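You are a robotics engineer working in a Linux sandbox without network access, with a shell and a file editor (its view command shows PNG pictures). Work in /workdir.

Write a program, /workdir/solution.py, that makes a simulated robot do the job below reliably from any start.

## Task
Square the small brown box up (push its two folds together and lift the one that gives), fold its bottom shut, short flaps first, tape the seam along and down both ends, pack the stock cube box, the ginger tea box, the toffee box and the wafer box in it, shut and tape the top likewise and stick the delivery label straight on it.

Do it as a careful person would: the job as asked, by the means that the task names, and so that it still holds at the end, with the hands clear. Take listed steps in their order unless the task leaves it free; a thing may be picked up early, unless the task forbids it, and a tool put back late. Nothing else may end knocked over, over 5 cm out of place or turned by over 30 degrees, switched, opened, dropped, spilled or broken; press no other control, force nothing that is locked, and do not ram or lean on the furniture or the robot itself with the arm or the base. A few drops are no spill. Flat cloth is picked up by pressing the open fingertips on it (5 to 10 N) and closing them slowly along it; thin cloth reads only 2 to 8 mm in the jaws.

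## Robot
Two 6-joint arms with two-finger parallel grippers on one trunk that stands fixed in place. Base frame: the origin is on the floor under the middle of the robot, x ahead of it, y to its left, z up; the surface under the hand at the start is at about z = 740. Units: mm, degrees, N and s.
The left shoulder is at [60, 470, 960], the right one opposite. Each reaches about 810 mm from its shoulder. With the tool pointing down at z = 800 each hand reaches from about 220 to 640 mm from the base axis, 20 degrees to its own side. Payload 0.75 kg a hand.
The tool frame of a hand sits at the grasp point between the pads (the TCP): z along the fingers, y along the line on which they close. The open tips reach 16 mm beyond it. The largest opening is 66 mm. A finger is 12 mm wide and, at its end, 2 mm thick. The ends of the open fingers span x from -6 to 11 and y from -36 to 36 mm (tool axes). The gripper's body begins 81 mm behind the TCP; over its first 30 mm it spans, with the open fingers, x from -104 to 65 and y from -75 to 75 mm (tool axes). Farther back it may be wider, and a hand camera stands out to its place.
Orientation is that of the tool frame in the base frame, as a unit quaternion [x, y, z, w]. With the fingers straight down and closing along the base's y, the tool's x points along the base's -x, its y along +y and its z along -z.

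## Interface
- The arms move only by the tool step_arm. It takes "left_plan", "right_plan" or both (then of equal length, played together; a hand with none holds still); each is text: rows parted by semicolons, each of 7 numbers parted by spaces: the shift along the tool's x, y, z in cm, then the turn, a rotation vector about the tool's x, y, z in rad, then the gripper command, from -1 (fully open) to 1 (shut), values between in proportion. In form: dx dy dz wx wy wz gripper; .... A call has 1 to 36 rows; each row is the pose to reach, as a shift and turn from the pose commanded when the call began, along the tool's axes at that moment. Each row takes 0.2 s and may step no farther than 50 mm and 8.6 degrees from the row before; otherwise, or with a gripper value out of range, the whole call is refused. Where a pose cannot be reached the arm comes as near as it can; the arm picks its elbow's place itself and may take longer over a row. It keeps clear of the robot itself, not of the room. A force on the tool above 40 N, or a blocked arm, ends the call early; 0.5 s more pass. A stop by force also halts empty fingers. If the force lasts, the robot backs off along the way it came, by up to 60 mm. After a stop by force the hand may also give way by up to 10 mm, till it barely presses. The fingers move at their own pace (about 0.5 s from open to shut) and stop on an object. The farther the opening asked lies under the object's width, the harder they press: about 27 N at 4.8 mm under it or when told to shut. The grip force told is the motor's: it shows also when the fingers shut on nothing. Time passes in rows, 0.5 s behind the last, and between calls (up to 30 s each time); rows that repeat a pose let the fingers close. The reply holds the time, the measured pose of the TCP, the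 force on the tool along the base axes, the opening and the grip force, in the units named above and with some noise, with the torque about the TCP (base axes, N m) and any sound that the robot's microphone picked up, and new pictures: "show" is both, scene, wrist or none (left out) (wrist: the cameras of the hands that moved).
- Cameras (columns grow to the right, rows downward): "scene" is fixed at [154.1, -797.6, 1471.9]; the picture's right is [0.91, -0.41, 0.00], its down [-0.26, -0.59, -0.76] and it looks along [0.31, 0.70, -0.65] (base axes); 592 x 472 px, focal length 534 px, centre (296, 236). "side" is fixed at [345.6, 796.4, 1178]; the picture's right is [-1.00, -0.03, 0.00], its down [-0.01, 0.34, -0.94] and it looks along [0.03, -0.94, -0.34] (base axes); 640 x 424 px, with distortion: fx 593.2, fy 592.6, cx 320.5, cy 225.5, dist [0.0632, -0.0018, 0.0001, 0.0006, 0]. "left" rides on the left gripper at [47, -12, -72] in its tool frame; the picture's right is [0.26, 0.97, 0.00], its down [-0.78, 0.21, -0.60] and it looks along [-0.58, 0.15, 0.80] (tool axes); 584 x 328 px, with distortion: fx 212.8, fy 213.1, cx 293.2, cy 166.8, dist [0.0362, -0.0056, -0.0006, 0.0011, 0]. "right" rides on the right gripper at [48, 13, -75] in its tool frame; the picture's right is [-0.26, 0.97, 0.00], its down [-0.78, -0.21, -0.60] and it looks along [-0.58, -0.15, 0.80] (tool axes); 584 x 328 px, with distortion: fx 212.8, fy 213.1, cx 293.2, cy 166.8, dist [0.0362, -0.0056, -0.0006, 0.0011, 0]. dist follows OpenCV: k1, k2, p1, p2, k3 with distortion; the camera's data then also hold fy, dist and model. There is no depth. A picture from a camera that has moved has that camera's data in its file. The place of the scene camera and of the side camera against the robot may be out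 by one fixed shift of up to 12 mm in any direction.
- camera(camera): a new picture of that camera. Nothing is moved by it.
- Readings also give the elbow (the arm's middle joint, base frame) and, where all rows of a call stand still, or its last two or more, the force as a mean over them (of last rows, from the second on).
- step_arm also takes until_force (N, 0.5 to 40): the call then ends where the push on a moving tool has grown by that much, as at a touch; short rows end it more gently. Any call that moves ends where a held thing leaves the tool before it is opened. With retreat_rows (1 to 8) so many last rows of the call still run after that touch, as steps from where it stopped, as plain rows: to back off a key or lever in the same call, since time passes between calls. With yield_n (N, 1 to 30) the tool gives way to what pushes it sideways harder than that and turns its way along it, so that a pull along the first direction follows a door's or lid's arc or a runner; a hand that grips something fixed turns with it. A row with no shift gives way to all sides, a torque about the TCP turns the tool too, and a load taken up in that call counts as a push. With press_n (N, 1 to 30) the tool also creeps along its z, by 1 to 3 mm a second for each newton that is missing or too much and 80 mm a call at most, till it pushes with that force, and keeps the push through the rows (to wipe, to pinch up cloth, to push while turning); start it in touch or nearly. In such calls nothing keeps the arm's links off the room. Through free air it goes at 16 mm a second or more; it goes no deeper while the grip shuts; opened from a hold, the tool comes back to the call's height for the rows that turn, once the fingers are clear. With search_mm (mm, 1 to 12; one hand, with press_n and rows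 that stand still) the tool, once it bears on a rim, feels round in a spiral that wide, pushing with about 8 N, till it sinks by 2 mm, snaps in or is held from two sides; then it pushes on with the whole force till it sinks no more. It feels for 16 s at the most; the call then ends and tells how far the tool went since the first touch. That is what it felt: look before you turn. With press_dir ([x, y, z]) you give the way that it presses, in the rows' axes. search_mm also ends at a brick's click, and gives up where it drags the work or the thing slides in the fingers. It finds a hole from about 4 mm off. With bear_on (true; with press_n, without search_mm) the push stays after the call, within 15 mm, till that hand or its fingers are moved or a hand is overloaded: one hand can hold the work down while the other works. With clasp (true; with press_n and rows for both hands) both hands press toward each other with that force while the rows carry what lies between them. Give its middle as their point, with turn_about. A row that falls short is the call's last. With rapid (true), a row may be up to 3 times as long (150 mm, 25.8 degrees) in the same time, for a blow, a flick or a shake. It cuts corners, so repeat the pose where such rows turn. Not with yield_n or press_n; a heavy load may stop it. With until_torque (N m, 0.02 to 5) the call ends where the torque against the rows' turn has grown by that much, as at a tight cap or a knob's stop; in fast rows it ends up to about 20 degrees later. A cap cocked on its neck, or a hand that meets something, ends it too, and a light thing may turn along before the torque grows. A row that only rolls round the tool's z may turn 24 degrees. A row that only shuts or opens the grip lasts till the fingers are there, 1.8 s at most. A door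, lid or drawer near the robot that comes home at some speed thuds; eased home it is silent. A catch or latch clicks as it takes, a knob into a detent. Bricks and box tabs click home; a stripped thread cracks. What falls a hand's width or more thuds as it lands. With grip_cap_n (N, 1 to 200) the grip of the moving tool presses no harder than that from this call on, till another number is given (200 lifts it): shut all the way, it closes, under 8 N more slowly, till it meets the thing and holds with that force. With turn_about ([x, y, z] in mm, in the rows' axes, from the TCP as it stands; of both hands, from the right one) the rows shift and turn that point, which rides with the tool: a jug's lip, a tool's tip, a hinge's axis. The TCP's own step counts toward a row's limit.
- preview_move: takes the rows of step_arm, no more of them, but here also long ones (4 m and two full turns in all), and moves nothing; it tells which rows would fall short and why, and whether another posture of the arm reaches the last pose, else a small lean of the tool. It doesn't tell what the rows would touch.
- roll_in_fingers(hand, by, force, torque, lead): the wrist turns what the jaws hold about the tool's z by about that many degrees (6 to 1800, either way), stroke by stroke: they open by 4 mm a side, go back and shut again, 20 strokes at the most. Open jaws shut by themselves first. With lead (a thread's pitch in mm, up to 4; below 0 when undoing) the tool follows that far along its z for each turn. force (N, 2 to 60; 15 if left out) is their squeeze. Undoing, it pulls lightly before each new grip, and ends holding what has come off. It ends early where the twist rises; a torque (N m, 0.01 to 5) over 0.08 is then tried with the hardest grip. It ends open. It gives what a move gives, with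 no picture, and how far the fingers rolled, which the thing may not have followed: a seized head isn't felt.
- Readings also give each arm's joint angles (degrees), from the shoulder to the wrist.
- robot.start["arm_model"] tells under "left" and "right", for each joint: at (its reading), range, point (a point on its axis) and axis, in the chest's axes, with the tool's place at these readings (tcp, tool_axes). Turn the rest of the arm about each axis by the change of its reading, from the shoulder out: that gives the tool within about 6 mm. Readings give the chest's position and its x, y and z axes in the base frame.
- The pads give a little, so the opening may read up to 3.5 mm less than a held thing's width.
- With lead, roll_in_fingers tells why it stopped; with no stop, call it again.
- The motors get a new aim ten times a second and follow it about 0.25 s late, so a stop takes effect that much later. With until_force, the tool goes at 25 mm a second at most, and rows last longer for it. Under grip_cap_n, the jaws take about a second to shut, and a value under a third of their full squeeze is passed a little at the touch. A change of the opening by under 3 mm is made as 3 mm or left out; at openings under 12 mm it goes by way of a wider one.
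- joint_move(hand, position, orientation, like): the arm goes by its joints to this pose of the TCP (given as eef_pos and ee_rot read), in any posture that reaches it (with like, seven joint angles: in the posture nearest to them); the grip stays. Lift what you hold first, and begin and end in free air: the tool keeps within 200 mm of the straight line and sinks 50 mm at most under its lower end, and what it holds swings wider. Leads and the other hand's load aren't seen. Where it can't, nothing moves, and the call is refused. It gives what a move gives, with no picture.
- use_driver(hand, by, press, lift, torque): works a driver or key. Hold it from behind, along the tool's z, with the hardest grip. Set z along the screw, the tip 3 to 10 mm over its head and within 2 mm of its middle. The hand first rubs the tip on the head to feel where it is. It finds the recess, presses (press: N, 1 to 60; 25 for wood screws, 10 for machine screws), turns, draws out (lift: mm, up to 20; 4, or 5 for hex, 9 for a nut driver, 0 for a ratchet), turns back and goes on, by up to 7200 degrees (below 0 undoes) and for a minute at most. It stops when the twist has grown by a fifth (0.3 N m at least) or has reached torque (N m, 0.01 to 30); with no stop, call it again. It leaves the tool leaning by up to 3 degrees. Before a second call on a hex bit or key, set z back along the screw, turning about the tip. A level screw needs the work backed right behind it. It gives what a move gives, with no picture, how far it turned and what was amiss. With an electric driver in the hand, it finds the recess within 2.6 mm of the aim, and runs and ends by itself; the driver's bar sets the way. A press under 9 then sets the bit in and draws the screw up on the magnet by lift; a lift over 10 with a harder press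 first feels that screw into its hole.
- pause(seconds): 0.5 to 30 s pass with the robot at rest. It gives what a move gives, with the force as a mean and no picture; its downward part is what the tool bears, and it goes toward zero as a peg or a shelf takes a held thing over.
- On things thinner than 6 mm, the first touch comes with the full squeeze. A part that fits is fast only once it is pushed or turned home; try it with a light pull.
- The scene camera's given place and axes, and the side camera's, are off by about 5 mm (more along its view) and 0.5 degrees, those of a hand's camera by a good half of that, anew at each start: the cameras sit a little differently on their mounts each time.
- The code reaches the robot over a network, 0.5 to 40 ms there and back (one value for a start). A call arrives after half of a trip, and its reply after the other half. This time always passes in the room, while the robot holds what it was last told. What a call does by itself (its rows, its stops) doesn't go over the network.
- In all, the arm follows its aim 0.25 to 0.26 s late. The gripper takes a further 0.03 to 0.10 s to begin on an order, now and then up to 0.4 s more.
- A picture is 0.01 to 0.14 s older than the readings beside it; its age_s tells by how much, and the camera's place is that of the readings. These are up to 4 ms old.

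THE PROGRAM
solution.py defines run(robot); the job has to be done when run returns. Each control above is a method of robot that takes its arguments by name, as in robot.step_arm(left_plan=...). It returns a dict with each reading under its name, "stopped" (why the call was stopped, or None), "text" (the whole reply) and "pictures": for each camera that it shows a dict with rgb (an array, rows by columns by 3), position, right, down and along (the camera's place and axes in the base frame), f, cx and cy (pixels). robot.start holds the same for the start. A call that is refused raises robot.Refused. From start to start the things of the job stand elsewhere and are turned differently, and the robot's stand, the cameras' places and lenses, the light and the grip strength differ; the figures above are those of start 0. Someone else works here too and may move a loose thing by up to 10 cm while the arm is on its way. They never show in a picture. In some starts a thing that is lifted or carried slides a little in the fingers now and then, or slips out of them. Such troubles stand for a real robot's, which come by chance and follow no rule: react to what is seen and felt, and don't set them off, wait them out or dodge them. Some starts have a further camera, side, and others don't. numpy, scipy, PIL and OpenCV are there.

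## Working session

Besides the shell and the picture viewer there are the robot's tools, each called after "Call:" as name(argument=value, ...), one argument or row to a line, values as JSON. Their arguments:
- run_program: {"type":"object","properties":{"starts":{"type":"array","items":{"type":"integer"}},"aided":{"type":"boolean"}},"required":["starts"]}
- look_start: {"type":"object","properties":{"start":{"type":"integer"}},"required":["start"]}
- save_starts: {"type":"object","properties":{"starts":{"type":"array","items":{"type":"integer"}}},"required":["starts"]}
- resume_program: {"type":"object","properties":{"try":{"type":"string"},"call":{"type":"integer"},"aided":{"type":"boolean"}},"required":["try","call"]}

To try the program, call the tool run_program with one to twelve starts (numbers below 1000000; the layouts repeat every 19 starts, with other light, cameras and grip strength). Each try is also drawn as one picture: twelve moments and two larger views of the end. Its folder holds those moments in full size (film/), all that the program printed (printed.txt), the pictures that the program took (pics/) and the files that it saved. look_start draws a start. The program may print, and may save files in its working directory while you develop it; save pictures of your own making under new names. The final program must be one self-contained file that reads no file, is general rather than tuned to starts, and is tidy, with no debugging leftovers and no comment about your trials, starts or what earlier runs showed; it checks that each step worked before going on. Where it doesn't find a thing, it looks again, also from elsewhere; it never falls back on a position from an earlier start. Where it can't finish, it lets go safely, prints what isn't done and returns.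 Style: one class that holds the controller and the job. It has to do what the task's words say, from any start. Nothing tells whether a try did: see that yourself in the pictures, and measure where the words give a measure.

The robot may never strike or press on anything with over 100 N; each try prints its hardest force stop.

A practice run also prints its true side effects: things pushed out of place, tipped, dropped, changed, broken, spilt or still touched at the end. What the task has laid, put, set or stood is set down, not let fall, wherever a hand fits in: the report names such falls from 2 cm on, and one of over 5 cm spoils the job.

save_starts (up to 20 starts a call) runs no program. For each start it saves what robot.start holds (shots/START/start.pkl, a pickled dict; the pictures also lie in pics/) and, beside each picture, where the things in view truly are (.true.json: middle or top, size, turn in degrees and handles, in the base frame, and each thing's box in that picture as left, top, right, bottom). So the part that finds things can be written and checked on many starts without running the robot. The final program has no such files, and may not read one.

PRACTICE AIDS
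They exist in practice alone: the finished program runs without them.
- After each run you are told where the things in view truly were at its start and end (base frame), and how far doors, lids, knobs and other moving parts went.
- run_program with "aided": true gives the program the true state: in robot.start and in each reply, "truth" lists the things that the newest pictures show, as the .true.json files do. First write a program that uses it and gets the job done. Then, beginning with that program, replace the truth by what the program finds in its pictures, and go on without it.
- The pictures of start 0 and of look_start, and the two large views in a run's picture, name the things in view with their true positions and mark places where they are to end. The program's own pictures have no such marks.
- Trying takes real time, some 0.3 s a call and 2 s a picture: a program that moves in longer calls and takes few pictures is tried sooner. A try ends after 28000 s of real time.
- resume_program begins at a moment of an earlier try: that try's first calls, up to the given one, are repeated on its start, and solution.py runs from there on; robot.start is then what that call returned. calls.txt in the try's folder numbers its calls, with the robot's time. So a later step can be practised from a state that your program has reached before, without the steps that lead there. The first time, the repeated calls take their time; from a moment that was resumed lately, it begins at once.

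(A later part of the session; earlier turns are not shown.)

```bash
cd /workdir && cat src/e_find.py src/f_carry.py src/d_look.py
```

```text
    # -------------------------------------------------------------- finding things

    def note(self, name, x):
        """Keeps what is known of a thing; the box is one thing in whichever stance."""
        self.known[name] = np.array(x, float)
        if name in STANCES:
            self.stance = name
        if name != 'label':
            self.solids['box' if name in STANCES else name] = THINGS[name]['solids'](self.known[name])

    def fit(self, views, name, guesses):
        """A thing's numbers as some views show them, and whether its outline matches them well."""
        model, spread = THINGS[name]['model'], np.array(THINGS[name]['spread'])
        x = self.search(views, model, guesses, np.r_[20, 20, 10, np.where(spread[3:] > 10, 24, 0)])
        x, hits, sought, doubt = self.refine(views, model, x, spread)
        return x, hits.sum() > max(.5 * sought.sum(), 12) and doubt[:3].max() < 2

    def spot(self, views, name, low, high, headings, extras=()):
        """Guesses at a thing's numbers, from the patches of its colour between two corners of the table."""
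        patches = self.blobs(views, THINGS[name]['look'], THINGS[name]['height'], low, high)
        return [np.r_[p, a, extras] for p in patches for a in headings]

    def see(self, hand, name, here=False, otherwise=None):
        """Finds a thing anew with a hand's camera: from where that is, if here, and else or then from elsewhere.

        For the box, otherwise gives the angles that some flaps have if they are not as they should be.
        """
        kind, before, views = THINGS[name], self.known[name], []
        x = before
        for attempt in range(4):
            if attempt or not here:
                if attempt > 1 and OTHER[hand] not in self.busy:
                    self.park(OTHER[hand])
                fan = 22 + 15 * attempt if name in BOX_HEIGHT else 180
                places = self.viewpoints(hand, np.r_[x[:2], kind['height']], np.add(kind['distance'], [0, 60 * attempt]),
                                         np.add(kind['slant'], [0, 5 * attempt]),
                                         ('box' if name in (*STANCES, 'label') else name,),
                                         heading(x[:2] - SHOULDER[hand][:2]) + np.array([-fan, fan]))
                places = [q for q in places if all(apart(self.tool(hand, q), self.tool(hand, view['joints']))[1] > 35
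                                                   for view in views)]
                if not places:
                    continue
                self.opening[hand] = OPEN
                self.travel(hand, min(places, key=lambda q: np.abs(q - self.wanted[hand]).sum()))
            views = views[-1:] + [self.picture(hand)]
            turns = (0, 45, 90, 135) if name in GOODS else before[2] + np.array([-25, 0, 25])
            guesses = [before] + [guess for face in (range(3) if name in GOODS and attempt else [None])
                                  for guess in self.spot(views, name, before[:2] - 130 - 60 * attempt, before[:2] + 130 + 60 * attempt,
                                                         turns, before[3:] if face is None else face)]
            x, sure = self.fit(views, name, guesses + [with_flaps(guess, otherwise) for guess in guesses if otherwise])
            if sure:
                self.note(name, x)
                return x
        raise Trouble('the %s is not to be seen' % ('box' if name in STANCES else name))

    def unmoved(self, hand, name):
        """Whether, seen from where a hand is, a thing still stands where it was found."""
        kind, before = THINGS[name], self.known[name]
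        x, hits, sought, _ = self.refine([self.picture(hand)], kind['model'], before, np.minimum(kind['spread'], 4),
                                         widths=(16, 8, 4, 3))
        return hits[0] >= .3 * sought[0] - 3 and np.linalg.norm(x[:2] - before[:2]) < (16 if name in STANCES else 8)

    def adjust(self, views, x, widths):
        """Fits the flat carton's place and the errors of both arms and their cameras to views of the carton."""
        def model(x):
            for hand, errors in zip(SIDE, x[3:].reshape(2, 15)):
                self.offset[hand], self.base[hand] = np.radians(errors[:6]), errors[6:9]
                self.mount[hand] = shifted(MOUNT[hand], errors[9:12]) @ pose(R=cv2.Rodrigues(np.radians(errors[12:]))[0])
            return flat_model(x)
        spread = [1e4] * 3 + [.8, .8, .8, 3, 3, 3, 12, 5, 5, 5, 4, 4, .3, .3, .3] * 2
        x, hits, sought, _ = self.refine(views, model, x, spread, np.r_[x[:3], np.zeros(30)], widths)
        model(x)
        return x, hits / np.maximum(sought, 1)

    def overview(self, shift):
        """Pictures of the whole table from both hands, high above it."""
        def above(hand, pitch):
            R = rot(EY, -pitch) @ rot(UP, -15 * SIDE[hand]) @ DOWN
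            return pose([310 + 2 * pitch, 230 * SIDE[hand] - 100 + shift, 1110], R)
        views = []
        for hand in sorted(SIDE, key=lambda h: -self.arm_gap(h, self.postures(h, above(h, -5))[0])[0]):
            self.reach(hand, [above(hand, -5), above(hand, 15)])
        for pitch in (-5, 15):
            self.move({hand: [above(hand, pitch)] * 2 for hand in SIDE})
            views += [self.picture(hand) for hand in SIDE]
        return views

    def tour(self, hand, target, count=7):
        """Pictures of a point from postures that differ as much as they can."""
        places, chosen, views = self.viewpoints(hand, target, (200, 430), (0, 55), ('unseen',), count=1200), [self.wanted[hand]], []
        for _ in range(min(count, len(places))):
            chosen.append(places[np.linalg.norm((places[:, None] - chosen) * [2, 2, 2, 1, 1.5, .7], axis=2).min(1).argmax()])
        chosen = chosen[1:]
        while chosen:
            self.travel(hand, chosen.pop(np.argmin([np.abs(q - self.wanted[hand]).sum() for q in chosen])))
            views.append(self.picture(hand))
        return views

    def table_edges(self, views):
        """How near to the robot and how far to the left the table top reaches."""
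        grid, hidden = np.mgrid[150:700:5, -600:560:5, TABLE:TABLE + 1].reshape(3, -1).T, COLOURS.index('hidden')
        colours = np.array([map_coordinates(view['colours'], project(view, self.camera(view), grid).T[::-1], order=0, cval=hidden)
                            for view in views])
        top = grid[(colours == COLOURS.index('table')).sum(0) > .6 * (colours != hidden).sum(0)]
        return np.percentile(top[:, 0], 1), np.percentile(top[:, 1], 99)

    def survey(self):
        """Calibrates both arms on the flat carton's outline, and finds everything on the table."""
        self.solids['unseen'] = [block(pose(), [175, -800, 700], [900, 600, 830]), block(pose(), [640, -800, 700], [900, 600, 1050])]
        views = self.overview(self.random.uniform(-60, 60) if self.cast else 0)
        guesses = self.spot(views, 'flat', (120, -600), (680, 100), range(-135, -40, 30))
        if not guesses:
            raise Trouble('the flat box is not to be seen')
        x = np.r_[self.search(views, flat_model, guesses, [24, 24, 12]), np.zeros(30)]
        x, _ = self.adjust(views, x, (40, 30, 20, 10, 5, 3))
        for hand in SIDE:
            self.park(OTHER[hand])
            views += self.tour(hand, apply(lying(x), [-60 * SIDE[hand], 0, 0]))
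        x, shares = self.adjust(views, x, (30, 20, 10, 5, 3, 2, 2))
        if np.sort(shares)[2] < .45:
            raise Trouble('the pictures of the flat box do not agree')
        self.note('flat', x[:3])
        self.table = self.table_edges(views[:4])
        areas = {'tape gun': ((200, -850), (780, -200), (-30, 0, 30, 60)), 'feeder': ((380, -150), (780, 450), (-30, 0, 30)),
                 'leaflet': ((550, -750), (1100, 250), (-30, 0, 30)),
                 **{name: ((170, -220), (740, 480), (0, 45, 90, 135), 0) for name in GOODS}}
        for name, area in areas.items():
            guesses, model = self.spot(views[:4], name, *area), THINGS[name]['model']
            if not guesses and name != 'leaflet':
                raise Trouble('the %s is not to be seen' % name)
            if name == 'feeder':
                model = lambda x: {**THINGS['feeder']['model'](x), 'dark/white grey': [corners(feeder_solids(x)[0])]}
            if guesses:
                rough = self.search(views[:4], model, guesses, np.r_[24, 24, 12, np.zeros(len(guesses[0]) - 3)])
                self.note(name, self.fit(views, name, [rough])[0])
        del self.solids['unseen']

    # -------------------------------------------------------------- carrying things

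    def take(self, hand, name, script, options, width, opening, force):
        """Closes a hand on a thing from above, the best way that a script gives. Gives the option for that way."""
        def plan():
            option, _ = self.best(options, lambda *o: self.rate(hand, script(*o), (name, 'table'), opening)[0])
            self.reach(hand, script(*option), (name, 'table'))
            return option, script(*option)
        for _ in range(5):
            self.opening[hand], before = opening, self.known[name]
            plan()
            if np.linalg.norm(self.see(hand, name, here=True)[:2] - before[:2]) > 15:
                continue
            self.opening[hand] = opening
            option, way = plan()
            self.move({hand: way[1]}, mm=16)
            self.settle(hand)
            if self.unmoved(hand, name):
                self.move({hand: way[2]}, mm=8)
                if -5 < self.jaws(hand, 0, rows=6, grip_cap_n=force) - width < 9:
                    self.holding[hand] = (name, way, opening, width)
                    del self.solids[name]
                    return option
                self.jaws(hand, opening, grip_cap_n=200)
            self.move({hand: way[1::-1]}, mm=16)
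        raise Trouble('the fingers missed the %s' % name)

    def put(self, hand, way, opening, into=None):
        """Sets what a hand holds down at the end of a way, and goes back along it."""
        self.reach(hand, way, ('table',))
        if into and not self.unmoved(hand, into):
            raise Trouble('the box has been moved')
        self.move({hand: way[1:-1]}, mm=14)
        self.settle(hand)
        self.move({hand: way[-1]}, mm=6)
        self.unload(hand)
        self.jaws(hand, opening, rows=3)
        self.move({hand: way[1::-1] if into else descent(way[-1])[0]}, mm=14, grip_cap_n=200)

    def lost(self, hand):
        return hand in self.holding and self.reading[hand + '_width'] < self.holding[hand][3] - 7

    def unload(self, hand):
        self.load[hand], self.held[hand] = np.zeros(4), np.zeros((0, 4))
        return self.holding.pop(hand)[0]

    def put_back(self, hand):
        name, way, opening, _ = self.holding[hand]
        self.put(hand, way[:1:-1], opening)
        self.note(name, self.known[name])

    def grip_for(self, hand, name, solid, grips):
        """The best of some grips on one of the goods, and its merit."""
        return self.best(grips, lambda *grip: self.rate(hand, goods_picking(solid, *grip), (name, 'table'), OPEN)[0])

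    def lift_goods(self, hand, name, grips):
        """Picks up one of the goods, and gives the tool's pose in its frame."""
        def script(*grip):
            return goods_picking(self.solids[name][0], *grip)
        half = self.solids[name][0][1]
        pitch, _, side = self.take(hand, name, script, grips, 2 * half[1] - 1, OPEN, 6)
        grip = shifted(goods_grip(half, pitch, 0, side), (self.at(hand) - self.aim(hand))[2, 3] * UP)
        self.load[hand][3] = .8
        self.held[hand] = np.array([[*apply(inv(grip), [x, 0, 0]), half[2]] for x in (-24, 0, 24)])
        self.move({hand: self.holding[hand][1][3:]}, mm=14)
        return grip

    def handy(self, name, x):
        """The merit of the right hand's grip for packing one of the goods that lies at x."""
        return self.grip_for('right', name, goods_solids(name, x)[0], PACKING_GRIPS)[1]

    def free_spots(self, name):
        spots = [np.r_[x, y, turn, self.known[name][3]] for y in np.arange(-40, self.table[1] - 50, 40)
                 for x in np.arange(max(self.table[0] + 38, 265), 510, 45) for turn in range(-165, 180, 45)]
        return [x for x in spots if gap(goods_solids(name, x)[0], self.obstacles((name,))) > 25]

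    def shift_goods(self, name, spots):
        """Sets one of the goods on one of some spots, if possible where the right hand can take it for packing."""
        def merit(x):
            found = self.rate(hand, descent(goods_solids(name, x)[0][0] @ grip), (name, 'table'), OPEN)[0]
            return found if found < WORST else found + np.clip(self.handy(name, x) - 20, -12, 0)
        grips = {hand: self.grip_for(hand, name, self.solids[name][0], SHIFTING_GRIPS) for hand in SIDE}
        hand = max(SIDE, key=lambda h: grips[h][1] - abs(grips[h][0][1]) / 1.5 + 4 * SIDE[h])
        pitch, _, side = grips[hand][0]
        grip = goods_grip(self.solids[name][0][1], pitch, 0, side)
        spots = [(abs(x[1]) / 100, x) for x in spots]
        if self.best(spots, merit)[1] < WORST:
            raise Trouble('there is no free spot for the %s' % name)
        grip = self.lift_goods(hand, name, SHIFTING_GRIPS)
        (spot,), _ = self.best(spots, merit)
        self.put(hand, descent(goods_solids(name, spot)[0][0] @ grip), OPEN)
        self.note(name, spot)

    def choose_both(self, script, options, openings, ignore=()):
        """The ways that a script gives the two hands for the best of its options, and their merit."""
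        option, merit = self.best(options, lambda *o: least(self.rate(hand, script(hand, *o), ('box', *ignore), opening)[0]
                                                            for hand, opening in zip(SIDE, openings)))
        return {hand: script(hand, *option) for hand in SIDE}, merit

    def together(self, ways, openings, ignore=('box',)):
        """Takes both hands to the beginnings of their ways."""
        for hand, opening in zip(SIDE, openings):
            self.opening[hand] = opening
            self.reach(hand, ways[hand], ignore)
            self.busy.add(hand)
        self.busy.clear()

    def both(self, ways, first, last, mm):
        self.move({hand: ways[hand][first:last + 1] for hand in SIDE}, mm=mm, deg=6)

    # -------------------------------------------------------------- looking

    def viewpoints(self, hand, target, distance, slant, ignore=(), headings=(0, 360), below=-17, count=300):
        """Postures from which the hand's camera has a free sight of a point, so many degrees below its axis."""
        found, chance, solids = [], self.random.uniform, self.obstacles(ignore)
        theirs, sizes = self.balls(OTHER[hand], self.wanted[OTHER[hand]])
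        for _ in range(count):
            along = lean(rot(UP, chance(*headings)) @ EX, chance(*slant))
            eye = target - chance(*distance) * along
            camera = pose(eye, rot(along, chance(0, 360)) @ axes(along, x=EX) @ rot(EX, below))
            postures = [q for q in self.postures(hand, camera @ inv(self.mount[hand])) if self.ease(q[None]) > 10 and abs(q[4]) > .35]
            sight = np.linspace(eye, target - 70 * along, 12)
            if postures and (np.linalg.norm(sight[:, None] - theirs, axis=2) - sizes).min() > 30 \
                    and all(block_distance(sight, solid).min() > 15 for solid in solids):
                found += postures
        found = np.reshape(found, (-1, 6))
        return found[(self.clearance(hand, found, opening=OPEN) > 35) & (found[:, 2] < 2.5)] if len(found) else found

    def picture(self, hand):
        """A view from a hand's camera: straightened, sorted by colour, with the arms marked as hiding it."""
        shot = self.call('camera', camera=hand)['pictures'][hand]
        view = dict(hand=hand, joints=self.joints(hand), focus=np.array([shot['f'], shot.get('fy', shot['f'])]),
                    centre=np.array([shot['cx'], shot['cy']]) - .5)
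        lens = np.vstack([np.column_stack([np.diag(view['focus']), view['centre']]), UP])
        rgb = cv2.undistort(shot['rgb'], lens, np.array(shot.get('dist', [0] * 5), float)).astype(np.float32)
        colours = view['colours'] = classify(rgb, self.cast.setdefault(hand, colour_cast(rgb)))
        fingers = np.vstack([(FINGER + [0, self.reading[hand + '_width'] / 2, 0]) * [1, s, 1] for s in (1, -1)])
        fingers = outline(view, project(view, self.mount[hand], fingers), np.arange(len(fingers)).reshape(2, -1))[0]
        other, (height, width) = OTHER[hand], colours.shape
        centres, radii = self.balls(other, self.joints(other), held=np.zeros((0, 4)))
        centres = apply(inv(self.camera(view)), centres[0])
        sight = rays(view, np.stack(np.meshgrid(np.arange(1.5, width, 4), np.arange(1.5, height, 4)), -1))
        beside = np.sqrt(np.abs((centres ** 2).sum(1) - np.maximum(sight @ centres.T, 0) ** 2)) - radii
        beside = cv2.resize(beside.min(-1), (width, height))
        plain = grown(~grown(~np.isin(colours, [COLOURS.index('grey'), COLOURS.index('dark')]) & (fingers == 0), 2), 3)
        vivid = np.isin(colours, [COLOURS.index(name) for name in ('yellow', 'green', 'red', 'blue')])
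        hidden = ~vivid & ((fingers > 0) | (beside < -2)) | plain & (grown(fingers, 20) | (beside < 30))
        colours[hidden | grown(rgb.max(-1) == 0, 2)] = COLOURS.index('hidden')
        return dict(view, rgb=rgb, layers=[*cv2.split(chroma(rgb, .4)), rgb[..., 1] / 500])

    def camera(self, view):
        return self.tool(view['hand'], view['joints']) @ self.mount[view['hand']]

    def drawn(self, views, model):
        """The pixels of a model's corners in each view, and for each look the rows of its shapes."""
        shapes = [shape for look in model for shape in model[look]]
        rows = iter(np.split(np.arange(sum(map(len, shapes))), np.cumsum([len(shape) for shape in shapes])))
        pixels = np.array([project(view, self.camera(view), np.vstack(shapes)) for view in views])
        return pixels, {look: [next(rows) for _ in model[look]] for look in model}

    def cover(self, views, model):
        """The sum of the evidence that a model covers."""
        pixels, groups = self.drawn(views, model)
        total = 0
        for (view, seen), look in itertools.product(zip(views, pixels), groups):
            mask = outline(view, seen, groups[look])[0]
            total += cv2.mean(evidence(view, look), mask)[0] * cv2.countNonZero(mask)
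        return total

    def search(self, views, model, guesses, steps):
        """The parameters, climbed to from the best of some guesses, with which a model covers most evidence.

        Those from the fifth on are the angles of flaps, which may hardly show: they change only for a clear gain.
        """
        def worth(x):
            return self.cover(views, model(x)) - np.minimum(40 * np.abs(x - guesses[0])[4:], 350).sum()
        results = []
        for score, x in sorted(((worth(x), x) for x in guesses), key=lambda r: -r[0])[:3]:
            for scale in (1, .5, .25, .12):
                before = None
                while before != score:
                    before = score
                    for step in np.vstack([np.diag(steps), -np.diag(steps)]) * scale:
                        trial = worth(x + step) if step.any() else score
                        if trial > score + 2:
                            score, x = trial, x + step
            results.append((score, np.array(x, float)))
        return max(results, key=lambda r: r[0])[1]

    def refine(self, views, model, x, spread, prior=None, widths=(10, 6, 3, 2)):
        """Fits a model's outline to the edges in the views.

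        Gives its numbers, for each view how many edge points it hit and sought, and how unsure each number is.
        """
        prior = x if prior is None else prior
        for width in widths:
            pixels, groups = self.drawn(views, model(x))
            slopes = np.stack([self.drawn(views, model(x + d))[0] - pixels for d in .01 * np.eye(len(x))], -1) / .01
            found = [(k, *edges(view, look, pixels[k], groups[look], width))
                     for k, view in enumerate(views) for look in groups]
            misses = np.concatenate([A @ pixels[k].ravel() - b for k, A, b, _ in found])
            J = np.vstack([A @ slopes[k].reshape(-1, len(x)) for k, A, _, _ in found])
            step, stiff = np.zeros(len(x)), (max(width / 3, 1) / np.array(spread, float)) ** 2
            for scale in (1, .5, .3, .25, .25):
                weighted = J.T / (1 + ((misses + J @ step) / (scale * width)) ** 2)
                step = -np.linalg.solve(weighted @ J + np.diag(stiff), weighted @ misses + stiff * (x - prior))
            x = x + step
        owners = np.concatenate([[k] * len(b) for k, _, b, _ in found]).astype(int)
        hits = np.bincount(owners, np.abs(misses + J @ step) < 1.5, len(views))
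        sought = np.bincount([k for k, *_ in found], [sought for *_, sought in found])
        return x, hits, sought, np.sqrt(np.diag(np.linalg.inv(weighted @ J + np.diag(stiff))))

    def blobs(self, views, look, height, low, high):
        """Where patches of a look lie at some height, within these bounds of x and y."""
        found = []
        for view in views:
            camera = self.camera(view)
            _, _, stats, middles = cv2.connectedComponentsWithStats(cv2.erode((evidence(view, look) > 0).astype(np.uint8), None))
            for sight in rays(view, middles[1:][stats[1:, 4] > 40]) @ camera[:3, :3].T:
                point = (camera[:3, 3] + sight * (height - camera[2, 3]) / min(sight[2], -.01))[:2]
                if (point > low).all() and (point < high).all():
                    found.append(point)
        return found
```

```bash
cd /workdir && cat src/a_geom.py src/b_box.py src/b_ways.py; cat dev/dev.py exp/e40.py mk2.sh lg lt
```

```text
"""Squares a flat carton, tapes its bottom, packs four small boxes, tapes its top and labels it.

Lengths are in mm, angles in degrees (joint angles in radians), poses are 4 x 4 matrices.
"""
import itertools
import math
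import re
from functools import partial

import cv2
import numpy as np
from scipy.ndimage import map_coordinates
from scipy.spatial.transform import Rotation

EX, EY, UP = np.eye(3)
TABLE = 740.0


# ------------------------------------------------------------------ geometry

def unit(v):
    return np.asarray(v, float) / np.linalg.norm(v, axis=-1, keepdims=True)


def sin(deg):
    return np.sin(np.radians(deg))


def cos(deg):
    return np.cos(np.radians(deg))


def heading(v):
    return math.degrees(math.atan2(v[1], v[0]))


def wrap(deg, period=360):
    return (deg + period / 2) % period - period / 2


def rot(axis, deg):
    return cv2.Rodrigues(unit(axis) * math.radians(deg))[0]


def rotvec(R):
    return Rotation.from_matrix(R).as_rotvec()


def pose(p=(0, 0, 0), R=np.eye(3)):
    T = np.eye(4)
    T[:3, :3], T[:3, 3] = R, p
    return T


def inv(T):
    return pose(-T[:3, :3].T @ T[:3, 3], T[:3, :3].T)


def apply(T, points):
    return np.asarray(points, float) @ T[:3, :3].T + T[:3, 3]


def axes(z, x=None, y=None):
    """The rotation with this z axis whose x (or y) axis lies nearest to the one given."""
    z = unit(z)
    y = unit(np.cross(z, np.cross(y, z) if x is None else x))
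    return np.column_stack([np.cross(y, z), y, z])


def shifted(T, d):
    return pose(T[:3, 3] + d, T[:3, :3])


def back(T, mm):
    return shifted(T, -mm * T[:3, 2])


def about(point, axis, deg):
    return pose(point, rot(axis, deg)) @ pose(-np.asarray(point, float))


def between(A, B, share):
    turn = cv2.Rodrigues(share * rotvec(A[:3, :3].T @ B[:3, :3]))[0]
    return pose(A[:3, 3] + share * (B[:3, 3] - A[:3, 3]), A[:3, :3] @ turn)


def apart(A, B):
    """Distance and angle between two poses."""
    c = (np.sum(A[:3, :3] * B[:3, :3]) - 1) / 2
    return np.linalg.norm(A[:3, 3] - B[:3, 3]), math.degrees(math.acos(max(-1, min(1, c))))


def lean(toward, deg):
    """Straight down, then leant so as to point toward a level direction."""
    return unit(toward) * sin(deg) - UP * cos(deg)


def tip(point, R, y=0):
    """The tool pose that has the end of its fingers, or of the one that stands at y, at this point."""
    return pose(point, R) @ pose([-2.5, -y, -16])


def lying(x, z=TABLE):
    """The pose for x, y and a heading."""
    return pose([x[0], x[1], z], rot(UP, x[2]))


def block(T, low, high):
    """A solid block, as its middle pose and half sizes."""
    return T @ pose(np.add(low, high) / 2), np.abs(np.subtract(high, low)) / 2


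def corners(solid):
    return apply(solid[0], np.array(list(itertools.product((-1, 1), repeat=3))) * solid[1])


def block_distance(points, solid):
    d = np.abs(apply(inv(solid[0]), points)) - solid[1]
    return np.linalg.norm(np.maximum(d, 0), axis=-1) + np.minimum(d.max(-1), 0)


def gap(solid, others):
    """The least distance from a block to some others."""
    grid = np.array(list(itertools.product(np.linspace(-1, 1, 9), np.linspace(-1, 1, 7), (-1, 0, 1))))
    return min((block_distance(apply(solid[0], grid * solid[1]), other).min() for other in others), default=999)


# ------------------------------------------------------------------ the arms

SIDE = {'left': 1, 'right': -1}
OTHER = {'left': 'right', 'right': 'left'}
JOINT_LOW = np.radians([-172, -100, 6, -172, -102, -172])
JOINT_HIGH = np.radians([172, 67, 172, 172, 122, 172])
JOINT_AXIS = (2, 1, 1, 0, 1, 0)
JOINT_SIGN = {h: np.array([-s, 1, 1, -s, 1, -s]) for h, s in SIDE.items()}
SHOULDER = {h: np.array([60, 470 * s, 960.0]) for h, s in SIDE.items()}
LINKS = np.array([[0, 0, 0], [59.55, 0, 300], [200, 0, 0], [100, 0, 0], [199.74, 0, 0], [0, 0, 0]])
FLANGE = np.array([[0, 0, 1.0], [0, 1, 0], [-1, 0, 0]])
DOWN = axes(-UP, y=EY)
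OPEN = 66.0
FINGER = np.array([(1 + x * half, y, z) for half, thick, z in ((5, 2, 16), (17, 26, -38), (20, 46, -66))
                   for x in (1, -1) for y in (0, thick)], float)
MOUNT = {'left': pose([46.8, -13.8, -75.4], axes([-.577, .154, .802], x=[.259, .966, 0])),
         'right': pose([49.6, 12.9, -75.4], axes([-.577, -.154, .802], x=[-.259, .966, 0]))}


def chain(hand, q):
    """For joint angles (..., 6): a point on and the direction of each axis, and the tool's rotation."""
    q = np.asarray(q) * JOINT_SIGN[hand] - [0, 0, math.pi / 2, 0, 0, 0]
    R = np.broadcast_to(np.eye(3), q.shape[:-1] + (3, 3)).copy()
    p = np.broadcast_to(SHOULDER[hand], q.shape[:-1] + (3,))
    points, directions = [], []
    for j, axis in enumerate(JOINT_AXIS):
        points.append(p)
        directions.append(R[..., axis] * JOINT_SIGN[hand][j])
        a, b, c, s = (axis + 1) % 3, (axis + 2) % 3, np.cos(q[..., j, None]), np.sin(q[..., j, None])
        R[..., a], R[..., b] = c * R[..., a] + s * R[..., b], c * R[..., b] - s * R[..., a]
        p = p + R @ LINKS[j]
    return np.stack(points, -2), np.stack(directions, -2), R @ FLANGE


def forward(hand, q):
    points, _, R = chain(hand, q)
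    return pose(points[5], R)


def inverse(hand, T):
    """Both elbow-up postures that put the tool at T, joint ends disregarded."""
    R = T[:3, :3] @ FLANGE.T
    wrist = T[:3, 3] - LINKS[4, 0] * R[:, 0] - SHOULDER[hand]
    upper, fore, span = np.linalg.norm(LINKS[1]), 300.0, np.linalg.norm(wrist)
    if not 20 < span < upper + fore - 1e-6:
        return []
    crank = math.atan2(LINKS[1, 0], LINKS[1, 2])
    q0 = math.atan2(wrist[1], wrist[0])
    q1 = math.acos(wrist[2] / span) - crank - math.acos((upper ** 2 + span ** 2 - fore ** 2) / (2 * upper * span))
    q2 = math.pi + crank - math.acos((upper ** 2 + fore ** 2 - span ** 2) / (2 * upper * fore))
    M = (rot(UP, math.degrees(q0)) @ rot(EY, math.degrees(q1 + q2) - 90)).T @ R
    return [JOINT_SIGN[hand] * [q0, q1, q2, math.atan2(s * M[1, 0], -s * M[2, 0]),
                                s * math.acos(max(-1, min(1, M[0, 0]))), math.atan2(s * M[0, 1], s * M[0, 2])]
            for s in (1, -1)]


def lag(hand, q, way, load):
    """How far the soft joints rest from their aim: sag under weight, and friction against their last way."""
    points, directions, R = chain(hand, q)
    torque = np.zeros(6)
    for joints, at, weight in ((2, points[2], 10), (3, points[4], 5), (6, points[5] + R @ [-17, 0, -100], 8.4),
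                               (6, points[5] + R @ load[:3], load[3])):
        torque[:joints] -= weight * np.sum(directions * np.cross(at - points, UP), 1)[:joints] / 1000
    sag = torque * [0, .15, .09, .45, .3, 0] + [0, .3, 0, 0, 0, 0]
    rub = np.array([.15, .52 + .055 * torque[1], .38, .13, .17, .13])
    return np.radians(sag - way * rub)


def hand_balls(hand, opening):
    """Balls (x, y, z, radius in the tool frame) that cover the fingers, the gripper and its cameras."""
    finger = [(0, 2, 12, 4), (0, 4, 0, 8), (-7, 7, -15, 9), (7, 7, -15, 9), (-13, 11, -33, 12), (13, 11, -33, 12),
              (-12, 14, -55, 15), (12, 14, -55, 15), (0, 16, -72, 20)]
    balls = [(x, s * (opening / 2 + y), z, r) for x, y, z, r in finger for s in (1, -1)]
    balls += [(x, y, -92, 19) for x in (-12, 12) for y in (-58, -30, 0, 30, 58)]
    balls += [(53, -13 * SIDE[hand], -72, 14), (50, -13 * SIDE[hand], -90, 14), (-85, 0, -120, 30),
              (-45, 0, -115, 22), (0, 0, -125, 33), (0, 0, -160, 30), (0, 0, -200, 35)]
    return np.array(balls, float)


# ------------------------------------------------------------------ the box

FAR, LEFT, NEAR, RIGHT = range(4)
OVER = pose(R=rot(EY, 180))
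BOX_HEIGHT = {'inverted': 866.3, 'upright': 792.5}
TOP = 53.5
BENCH, FILLING = np.array([365., -135, -22]), np.array([370., -235, 0])
CREEP = np.array([0, -10, -5])      # how the light, empty box shifts while its short flaps pull it square


def hinge(side, angle=0.0, skew=0.0):
    """An upper flap in the frame of the standing box: x inward, y along its crease, z along the flap."""
    x, y, z = rot(UP, 90 * side) @ ([76.75, 0, 51] if side % 2 else [111.75, 0, 47])
    turn = 180 + 90 * side - (0 if side % 2 else skew)
    return pose([x + y * sin(skew), y * cos(skew), z], rot(UP, turn) @ rot(EY, angle))


def box_pose(stance, x):
    """The frame of the squared box: in its middle, x along the seam, z through the end that is worked on."""
    if stance == 'tube':
        return lying(x, TABLE + 1.75 + 76.75 * cos(x[3])) @ pose(R=axes(-EX, y=-UP))
    return lying(x, BOX_HEIGHT[stance])


def box_solids(stance, x):
    """Walls and flaps of the squared box. x: its place and heading, its skew, and how far its flaps are folded."""
    B, solids = box_pose(stance, x), []
    for side in range(4):
        half = 110 if side % 2 else 74
        wall = B @ hinge(side, 0, x[3])
        below = (51 if side % 2 else 47) * 2 + (3 if stance == 'upright' else 76)
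        solids.append(block(wall, [-1.75, -half - 1, -below], [1.75, half + 1, 0]))
        solids.append(block(wall @ pose(R=rot(EY, x[4 + side])), [-1.75, -half, 0], [1.75, half, 76]))
    return solids


def with_flaps(x, angles):
    return np.r_[x[:4], [angles.get(flap, x[4 + flap]) for flap in range(4)]]


def footprint(x, margin=0):
    return block(lying(x), [-114 - margin, -79 - margin, 0], [114 + margin, 79 + margin, 60])

# ------------------------------------------------------------------ how the hands do each thing

def descent(T):
    return [shifted(T, 110 * UP), shifted(T, 42 * UP), T]


def goods_grip(half, pitch, roll, side):
    """A grip across one of the goods, in its frame. If it is rolled, the lower fingertip nudges it first."""
    R = rot(EX, roll) @ axes(lean(side * EX, pitch), x=side * EX)
    return tip([-side * np.clip(pitch, -9, 9), 8 * sin(roll), max(half[2] - 18, 33 * abs(sin(roll)) + 2 - half[2])], R)


def goods_picking(solid, *grip):
    T = solid[0] @ goods_grip(solid[1], *grip)
    above = shifted(back(T, 80), 30 * UP)
    return [above, back(T, 42), T, shifted(T, 25 * UP), above]


def gun_grip(slant):
    return tip([slant / 2 - 42.5, -18, -18], axes(lean(EX, slant), y=-EY))


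def gun_picking(x, slant, aside, turn, nearer):
    """The gun is gripped, drawn round, and rolled up on its sole: lifted as it lies, it would tip between the jaws."""
    G, grip = lying(x + [-nearer, 0, turn], GUN_HEIGHT), gun_grip(slant)
    way = [G @ about([148, -57, -29], rot(UP, -aside) @ EY, a) @ grip for a in (0, 17, 34, 51, 68)]
    lifted = about(way[-1][:3, 3], rot(UP, x[2] + turn - aside) @ EY, 10) @ way[-1]
    return descent(lying(x, GUN_HEIGHT) @ grip) + way + [shifted(lifted, 60 * UP)]


def dragging(x, along, pull, turn):
    """The shut right hand presses on the flat carton, so far along from its middle, and draws it over the table."""
    return [tip(apply(lying(x), [along, 0, z]) + share * pull, rot(UP, turn) @ axes(lean(EX, 8), x=EY))
            for share, z in ((0, 55), (0, 16), (0, -1), (1, -1), (1, 55))]


def dragged(x, along, pull):
    """Where that leaves the carton, which trails behind the finger."""
    turned = x[2] + math.degrees(pull @ lying(x)[:3, 1] * along / (along ** 2 + 110 ** 2))
    return np.r_[(apply(lying(x), along * EX) + pull - rot(UP, turned) @ EX * along)[:2], turned]


def squaring_stop(x, heel, slant, side):
    """The shut left hand at the flat carton's left fold: above, down on the table, following the rising wall, off."""
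    F = lying(x) @ pose([-185, 0, 0])
    steps = [(-14, 55, slant), (-12, -2, slant), (-5, 8, slant), (26, 14, 36), (45, 27, 43), (14, 32, 43), (-75, 125, 43)]
    return [F @ tip([u, 0, z], rot(EX, heel) @ axes(lean(EX, a), x=side * EY)) for u, z, a in steps]


def squaring_lift(x, y, side):
    """The open right hand: one pad pushes the right fold and lifts it, then both tips bend the tube past square."""
    def arc(angle, pivot, radius, height=0.0):
        return pivot + radius * cos(angle), height + (radius - height) * sin(angle)
    steps = [(383, 70), (383, 3), (356, 3.5), *[arc(a, 207, 150, 3.5) for a in (6, 12, 20, 30)],
             arc(45, 211, 150, 3.5), arc(60, 211, 150, 3.5), arc(75, 242, 148), arc(90, 268, 146), arc(90, 270, 142),
             arc(105, 272, 139), arc(120, 274, 140), arc(135, 276, 142),
             *[arc(a, 275, 152) for a in (125, 113, 101, 90)], (300, 160), (320, 215)]
    F = lying(x) @ pose([-191, 0, 0])
    return [F @ tip([u, y, z], axes(lean(-EX, 6), y=side * EX), 33 * side) for u, z in steps]


def squared(x):
    """The tube that squaring makes of a flat carton."""
    return np.r_[apply(lying(x), [4, 0, 0])[:2], x[2] + 90, 13, np.zeros(4)]


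def standing_up(x, B, along, slant, side):
    """A pinch on the upper one of the tube's bottom flaps, and the way that stands the tube at B by it."""
    L, flap = box_pose('tube', x), hinge(RIGHT, 0, x[3]) @ pose([0, along, 30])
    lifting, hanging = (flap @ pose(R=rot(EY, a)) @ tip([0, 0, 0], axes(lean(-EY, slant), y=side * EX)) for a in (-18, 0))
    way = [(L, 880, 0), (between(L, B, .4), 935, .5), (B, 925, 1), (B, B[2, 3], 1)]
    way = [pose([*T[:2, 3], z], T[:3, :3]) @ between(lifting, hanging, share) for T, z, share in way]
    return [back(L @ lifting, 65), L @ lifting, *way, back(way[-1], 80)]


def folding(B, crease, along, short, side, slant):
    """The shut hand folds a flap by bearing on its edge with the fingers' flank; a short one far past level."""
    steps = [(a, 36, sink, 77) for a, sink in ((-3, -40), (-3, -4), (3, 8), (15, 8), (30, 6), (45, 5), (60, 4))]
    steps += [(76, 18, 3, 76)] + ([(92, 5, 2, 72), (112, 5, 2, 68), (130, 5, 2, 66)] if short else [(91, -15, 8, 74)])
    poses = []
    for angle, tilt, sink, radius in steps:
        point = rot(EY, angle) @ [0, along, radius] - rot(EY, max(angle, tilt + 23)) @ [4.5, 0, 22] - sink * UP
        poses.append(B @ crease @ tip(point, rot(EY, tilt) @ axes(lean(EY, slant), y=side * EX)))
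    return poses


def folding_left(B, crease, along, turn):
    """The open left hand, nearly level, folds the left flap by its edge and draws back."""
    steps = [(-4, 4, -35), (-4, 4, -4), (0, 5, 8), (15, 11, 9), (30, 16, 7), (45, 19, 6), (60, 23, 5), (76, 27, 4),
             (92, 31, 4), (76, 27, 4), (60, 23, 5), (50, 20, -20), (25, 30, -55)]
    return [B @ crease @ pose(rot(EY, a) @ [0, along, 76] - sink * UP, rot(UP, turn) @ axes(lean(EX, 90 - pitch), x=UP))
            @ pose([13.5, 0, 6]) for a, pitch, sink in steps]


def holding_short(B):
    """The open right hand holds both short flaps down: a tip on the far one, a flank on the near one."""
    return [B @ tip([x, -36, z], axes(lean(EX, 25), x=EY), 33) for x, z in ((52, 170), (52, 80), (48, 43))]


def holding_long(B, crease, side, turn):
    """The open left hand closes the left flap and ends with a fingertip on each long flap."""
    R = rot(UP, turn) @ axes(lean(-EY, 48), y=side * EX)
    return [B @ tip(apply(crease, rot(EY, a) @ [-3, 5, radius]) + z * UP, R, 33 * side)
            for a, radius, z in ((36, 56, 45), (36, 56, 2), (60, 56, -2), (75, 56, -5), (90, 56, -22), (90, 53, -38))]


def holding_aside(start, B, turn):
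    """The left hand leaves the seam to the gun and holds the box beside it."""
    R = rot(UP, turn) @ axes(lean(-EY, 55), y=np.sign(start[:3, 1] @ B[:3, 0]) * EX)
    return [start, shifted(start, 50 * UP)] + [B @ tip([40 - turn, 59 + turn / 8, TOP + z], R) for z in (25, -38)]


def taping(B, x, z, slope, askew=0, heel=0):
    """The gun's pose with its roller at x, z on the seam and its length sloping by so many degrees."""
    R = rot(EX, -heel) @ axes(-EY, x=EX * cos(slope) - UP * sin(slope)) @ rot(EY, askew)
    return B @ pose([x, 1, z] - R @ ROLLER, R)


def taping_steps(stance, grip):
    """The roller's steps: to the far end, up it, over the edge, along the seam, round, down the near end, cutting, off.

    The jaws bear little twist, so on each end the gun points at the wall as nearly as table and stand allow.
    """
    askew = max(0, math.degrees(math.asin(grip[0, 2])) - 7)
    first, last = ((16, 0, 0), (16, 0, 0)) if stance == 'inverted' else ((14, 0, 4), (18, 0, 10))
    return [[(142, 70, 142), (134, 16, 142)], [(130, 16, 142), (110, 16, 142), (110, 56, 142)],
            [(112, 86, 136), (105, 76, 112), (101, 58, 102), (54, 58, 102)], [(-90, 58, 102)],
            [(-108, 61, 98, askew / 2), *[(-128, 66, a, askew) for a in (84, 70, 56)], (-127, 65, 28), (-128, 62, *first)],
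            [(-129, 58, *first), (-109, 58, *first), (-109, 22, *last)], [(-113, 14, 44), (-112, 5, 56, askew / 3)],
            [(-141, 7, 56, askew / 3), (-150, 50, 56, askew / 3)]]


def clasping(hand, B, E, z, along, pitch):
    """An open hand lies against a long wall, its large camera up, and goes with the box from B to E."""
    steps = [(B, 35, 25), (B, 10, 0), (B, -2, 0), (pose(E[:3, 3], between(B, E, .3)[:3, :3]), -2, 0), (E, -2, 0), (E, 14, 0),
             (E, 34, 60)]
    return [F @ tip([along, SIDE[hand] * (78.5 + away), z + up], axes(lean(-SIDE[hand] * EY, 90 - pitch), x=-UP))
            for F, away, up in steps]


def turning_over(hand, B, E, turn, roll):
    """One hand's part in turning the box over from B to E: the right holds with spread fingers, the shut left is a pivot."""
    def at(F, angle, away):
        point, inward = [0, SIDE[hand] * (78.5 + away), -22], -SIDE[hand] * EY
        R = axes(lean(inward, 90 - 9 * cos(angle)), x=rot(EY, -turn * roll) @ UP) if hand == 'right' else \
            rot(EY, -turn * angle) @ axes(lean(inward, 82), x=rot(EY, turn * (angle - roll)) @ -UP)
        return F @ pose(R=rot(EY, turn * angle)) @ tip(point, R)
    high = [pose([*between(B, E, .5)[:2, 3], 942], between(B, E, .6 + k / 30)[:3, :3]) for k in range(13)]
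    return [at(B, 0, away) for away in (28, 8, -6.5)] + [at(F, 15 * k, -6.5) for k, F in enumerate(high)] \
        + [at(shifted(E, z * UP), 180, away) for z, away in ((20, -6.5), (0, -6.5), (0, 12), (45, 34))]


def spreading(hand, B):
    """An open hand hooks over a long flap and bends it outward."""
    inward = -SIDE[hand] * EY
    return [B @ tip(apply(hinge(2 - SIDE[hand], a), [0, 0, 77]) + 14 * lean(inward, 68) + 6 * lean(inward, 158) + z * UP,
                    axes(lean(inward, 50), x=-UP))
            for a, z in ((0, 40), (0, 4), (-3, -6), (-20, -6), (-40, -4), (-58, -3), (-35, 5), (-20, 50))]


def raising(hand, B, start):
    """An open hand pushes a long flap that leans outward by start nearly upright: farther, it would bar the short ones."""
    return [B @ tip(apply(hinge(2 - SIDE[hand], a), [-away, 0, 55]), axes(lean(-SIDE[hand] * EY, 70), x=-UP))
            for a, away in ((start - 5, 30), (start, 4), (-8, 4), (9, 4), (-12, 35))]


def packing(B, half, column, row, tilt):
    """The pose of one of the goods as it touches the box's floor, tipped on its inner edge."""
    edge = pose([52.5 * column, row * (68 - 2 * half[1]), -45], rot(EX, row * tilt))
    return B @ edge @ pose([0, row * half[1], half[2]])


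def label_grip(turn, side):
    """The pinch on the label's free end, in the label's frame."""
    return tip([-43, 0, 0], rot(UP, turn) @ axes(lean(EX, 72), y=side * UP))


def peeling(L, grip):
    return [L @ shifted(grip, d) for d in ([-45, 0, 2], [0, 0, 0], [-15, 0, 12], [-50, 0, 30], [-110, 0, 70], [-110, 0, 120])]


def laying(L, grip):
    """The drooping label is drawn backward onto its place; then the open fingers rise and leave it."""
    def at(x, z, pitch):
        return L @ pose([x, 0, z]) @ about([-43, 0, 0], EY, pitch) @ grip
    return [at(16, 95, 12), at(10, 45, 16), at(0, 9, 24), at(0, 13, 24), back(at(0, 13, 24), 22),
            shifted(back(at(0, 13, 24), 100), 100 * EY)]


def dabbing(L, spots, side):
    return [L @ tip([x, 0, z], axes(lean(-EX, 15), y=side * EY)) for x in spots for z in (28, -6, 28)][:-1]

import pickle, copy, os, sys, time, json, glob, traceback
np.set_printoptions(precision=1, suppress=True, linewidth=200)
BOX = 'small brown box'; GUN = 'red tape gun'
def fmt(v): return '[' + ' '.join('%.0f' % a for a in np.ravel(v)) + ']'
class Dev(Packer):
    """logging, truth and resume; every step stores the state so that resume=(try, k) goes on from step k"""
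    def __init__(self, robot, resume=None, last=99, once=False):
        self.n = 0; self.truth = {}; self.k = 0
        Packer.__init__(self, robot) if not resume else None
        if resume:
            self.__dict__.update(pickle.load(open('/workdir/runs/%s/m%s.pkl' % resume, 'rb'))); self.robot = robot
        else:
            for t in robot.start.get('truth') or []: self.truth[t['name']] = dict(t, n=0)
        self.first, self.last, self.once = self.k, last, once
    def log(self, *a):
        open('log.txt', 'a').write(' '.join(' '.join(map(str, a)).split()) + '\n')
    def steps(self):
        return Packer.steps(self)[self.first:self.last + 1]
    def attempt(self, what, step):
        names = [w for w, _ in Packer.steps(self)]
        if what in names:
            self.k = names.index(what)
            if not os.path.exists('m%d.pkl' % self.k): self.mark(self.k)
        def logged():
            try: step()
            except Exception as e:
                self.log('TROUBLE', self.n, what, repr(e)[:200], ['%s:%d' % (f.name, f.lineno) for f in traceback.extract_tb(sys.exc_info()[2])][1:]); raise
        ok = Packer.attempt(self, what, logged)
        if not ok:
            self.snap('scene')
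            if self.once: raise StopIteration
        return ok
    def work(self):
        try: Packer.work(self); self.k += 1; self.mark(self.k)
        except StopIteration: pass
    def where(self):
        f, out = sys._getframe(2), []
        while f and f.f_code.co_name != 'logged':
            if f.f_code.co_name not in ('play', 'call', 'both', '<listcomp>', '_run_module_as_main', '_run_code', '<module>') and f.f_lineno < Dev.__init__.__code__.co_firstlineno: out.append((f.f_code.co_name, f.f_lineno))
            f = f.f_back
        return '/'.join(n for n, _ in out[::-1]) + (':%d' % out[min(1, len(out) - 1)][1] if out else '')
    def call(self, control, **a):
        self.n += 1
        r = Packer.call(self, control, **a); moved = []
        for t in r.get('truth') or []:
            old = self.truth.get(t['name'], {}); ref = old.get('ref')
            if 'yaw' in t and (t['name'] == BOX or not t['name'].startswith(BOX)):
                now = np.r_[t['centre'], t['yaw'], t['tilt']]
                if ref is not None and np.abs(now - ref).max() > 1.5: moved.append(t['name']); ref = now
                if ref is None: ref = now
            self.truth[t['name']] = dict(t, n=self.n, ref=ref)
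        if control == 'step_arm': self.tell(self.where(), [h[0] for h in SIDE if h + '_plan' in a], moved)
        elif control != 'camera': self.tell(self.where(), a.get('hand', 'r')[0], moved)
        else:
            if moved: self.tell('camera', '', moved)
            self.shot = r['pictures'][a['camera']]
            pickle.dump(dict(p=self.shot, cam=a['camera'], q={h: self.joints(h) for h in SIDE}, truth=r.get('truth'), offset=self.offset, base=self.base, mount=self.mount, cast=self.cast, known=self.known, stance=self.stance, where=self.where(), width={h: self.reading[h + '_width'] for h in SIDE}), open('%03d.pk' % self.n, 'wb'))
        for line in r['text'].split('\n'):
            k = line.split(':')[0]
            if not (k.startswith(('left_', 'right_', 'chest', 'clock', 'taken', 'stops so far')) or 'allow a turn' in k): self.log('  >', self.n, line[:250])
        return r
    chunk = 0
    def roll(self, steps, mm=6):
        for part in ([steps[:2], steps[2:]] if len(steps) == 4 else [steps]): Packer.roll(self, part, mm)
    def play(self, paths, **o):
        n = len(next(iter(paths.values())))
        for i in range(0, n, self.chunk or n): Packer.play(self, {h: p[i:i + (self.chunk or n)] for h, p in paths.items()}, **o)
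    def mark(self, name):
        d = {k: v for k, v in self.__dict__.items() if k not in ('robot', 'shot')}
        d['reading'] = {k: v for k, v in self.reading.items() if k != 'pictures'}
        pickle.dump(d, open('m%s.pkl' % name, 'wb')); self.log('MARK', name, 'call', self.n, 't=%.0f' % self.reading['clock'])
    def snap(self, cam):
        self.call('camera', camera=cam)
    def refine(self, *a, **k):
        r = Packer.refine(self, *a, **k)
        self.log('  fit', self.n, self.where(), np.round(r[0][:8], 1), 'hits', fmt(r[1]), 'of', fmt(r[2]), 'doubt %.1f' % r[3][:3].max())
        return r
    def see(self, hand, name, *a, **k):
        x = Packer.see(self, hand, name, *a, **k); t = self.true_x(name)
        self.log('  SAW', name, fmt(x), '' if t is None else 'error ' + fmt(np.r_[x[:2] - t[:2], wrap(x[2] - t[2], 180)]))
        return x
    def true_x(self, name):
        try:
            if name == 'flat': F = true_flat({n: t for n, t in self.truth.items() if t['n'] >= self.n - 1}); return np.r_[apply(F, [185, 0, 0])[:2], heading(F[:, 0])]
            if name in STANCES:
                T = self.true_box(2); return np.r_[T[:2, 3], self.truth[BOX]['yaw'] + (90 if name == 'tube' else 0)]
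            t = self.truth[{'tape gun': GUN, 'feeder': 'delivery label', 'label': 'delivery label'}.get(name, name)]
            return np.r_[t['centre'][:2], t['yaw'] + (90 if name in ('feeder', 'label') else 0)]
        except Exception: return None
    def tell(self, tag, hands='lr', things=()):
        r = self.reading; s = '%d %s t=%.0f' % (self.n, tag, r['clock'])
        for h in SIDE:
            if h[0] in hands: s += ' | %s %s e%s F%s w%.1f' % (h[0].upper(), fmt(self.at(h)[:3, 3]), fmt(self.at(h)[:3, 3] - self.aim(h)[:3, 3]), fmt(r[h + '_contact_force']), r[h + '_width']) + (' g%.0f' % r[h + '_grasp_force'] if 'jaws' in tag else '')
        ang = {''.join(w[0] for w in n.split()[3:]): t['now'] for n, t in sorted(self.truth.items()) if 'now' in t and t['n'] == self.n}
        old = self.__dict__.setdefault('ang', {}); ang = {k: v for k, v in ang.items() if abs(v - old.get(k, 0)) > 1.5}; old.update(ang)
        s += ' | ' + ' '.join('%s %.0f' % a for a in ang.items() if a[0] not in ('bw', 'rw') or 'lw' not in ang)
        for n in things:
            t = self.truth[n]; s += ' | %s %s y%d t%d' % (n[:5], fmt(t['centre']), t['yaw'], t['tilt'])
            if n == GUN and 'roll' in tag: s = s[:s.rindex('|') + 2] + gunpose(self)
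        if 'roll' in tag: s += ' box %s' % (fmt(apply(inv(self.box()), self.true_box()[:3, 3])))
        self.log(s)
    def true_box(self, fresh=1):
        """origin in the middle, X left->right, Y to the top flaps, Z front->back"""
        M = {'front': (0, 0, -76.75), 'back': (0, 0, 76.75), 'left': (-111.75, 0, 0), 'right': (111.75, 0, 0)}; A = []; P = []
        last = max(t['n'] for n, t in self.truth.items() if n.startswith(BOX))
        for n, t in self.truth.items():
            w = n.split()[3:]
            if not n.startswith(BOX) or t['n'] < last - fresh + 1 or w == ['inside']: continue
            if not w: A.append(M['front']); P.append(t['centre'])
            elif w[1] == 'wall': A.append(M[w[0]]); P.append(t['centre'])
            else: A.append(np.add(M[w[0]], [0, (51 if w[0] in ('front', 'back') else 47) * (1 if w[1] == 'top' else -1), 0])); P.append(t['pivot'])
        A, P = np.array(A, float), np.array(P, float)
        R = Rotation.align_vectors(P - P.mean(0), A - A.mean(0))[0].as_matrix()
        return pose(P.mean(0) - R @ A.mean(0), R)
def gunpose(b):
    t = b.truth[GUN]; c = np.array(t['centre'], float); h = np.array(t['handles'], float).ravel()[:3] - c; Bi = inv(b.box())
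    h = Bi[:3, :3] @ h; phi = math.degrees(math.atan2(h[2], -h[0])) + 11; zz = cos(t['tilt']); r = apply(Bi, c) + Rotation.align_vectors([unit(h), [0, -1, zz]], [unit([-88, -18, 0]), UP], weights=[10, 1])[0].apply(ROLLER)
    return 'phi %.0f t%.0f roller %s fk %s' % (phi, t['tilt'], fmt(r), fmt(apply(Bi @ b.at('right') @ inv(b.grip), ROLLER)))
def true_flat(T):
    loc = {'': (110, 0), ' left wall': (75, 0), ' back wall': (260, 0), ' right wall': (295, 0), ' left top flap': (75, 85), ' left bottom flap': (75, -85), ' right top flap': (295, 85), ' right bottom flap': (295, -85), ' front top flap': (110, 88.7), ' front bottom flap': (110, -88.7), ' back top flap': (260, 88.7), ' back bottom flap': (260, -88.7)}
    A = np.array([v for k, v in loc.items() if BOX + k in T]); B = np.array([T[BOX + k]['centre'][:2] for k in loc if BOX + k in T]); assert len(A) > 1
    a = A - A.mean(0); b = B - B.mean(0); R = rot(UP, math.degrees(math.atan2((a[:, 0] * b[:, 1] - a[:, 1] * b[:, 0]).sum(), (a * b).sum())))
    return pose(np.r_[B.mean(0) - R[:2, :2] @ A.mean(0), 740], R)
def run(robot):
    b = Dev(robot, resume=('060_start7', 3), last=3, once=True)
    b.work()
    b.take_gun()
    b.mark('far')
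    for k in range(12):
        b.call('pause', seconds=15)
        b.log('   J', np.round(np.degrees(b.joints('right') - b.wanted['right']), 1))
        if b.pressing('right', UP) > 25: break
#!/bin/bash
cd /workdir; ./mk.sh src/[a-y]_*.py dev/dev.py "$@"
#!/bin/bash
# lg run from to [regex to drop]
awk -v a=$2 -v b=$3 '{n=($1=="fit"||$1==">"||$1=="TROUBLE")?$2:($1!~/^[0-9]+$/)?m:$1; m=n; if(n+0>=a&&n+0<=b)print}' /workdir/runs/$1/log.txt | grep -Ev "${4:-travel.*\| *$}" | sed -E 's/ t=[0-9]+//; s/\/move//; s/^([0-9]+ |fit [0-9]+ )([a-z_]+\/)*([a-z_]+\/[a-z_]+:)/\1\3/; s/ w66.0| w65.9| w66.1| w0.0| w0.1//g; s/ \| *$//; s/ \|//g; s/-0([] ])/0\1/g; s/; the commanded.*//; s/a move ended early: //'
#!/bin/bash
/workdir/lg $1 $2 $3 "${4:-travel}" | sed -E 's/[a-z_\/]*roll:[0-9]+ \| //; s/R \[[-0-9 ]+\] //; s/e\[[-0-9 ]+\] //; s/roller //; s/ \|//g' | tr '\n' '~' | sed -E 's/~> [0-9]+ heard:/ </g' | tr '~' '\n'
```

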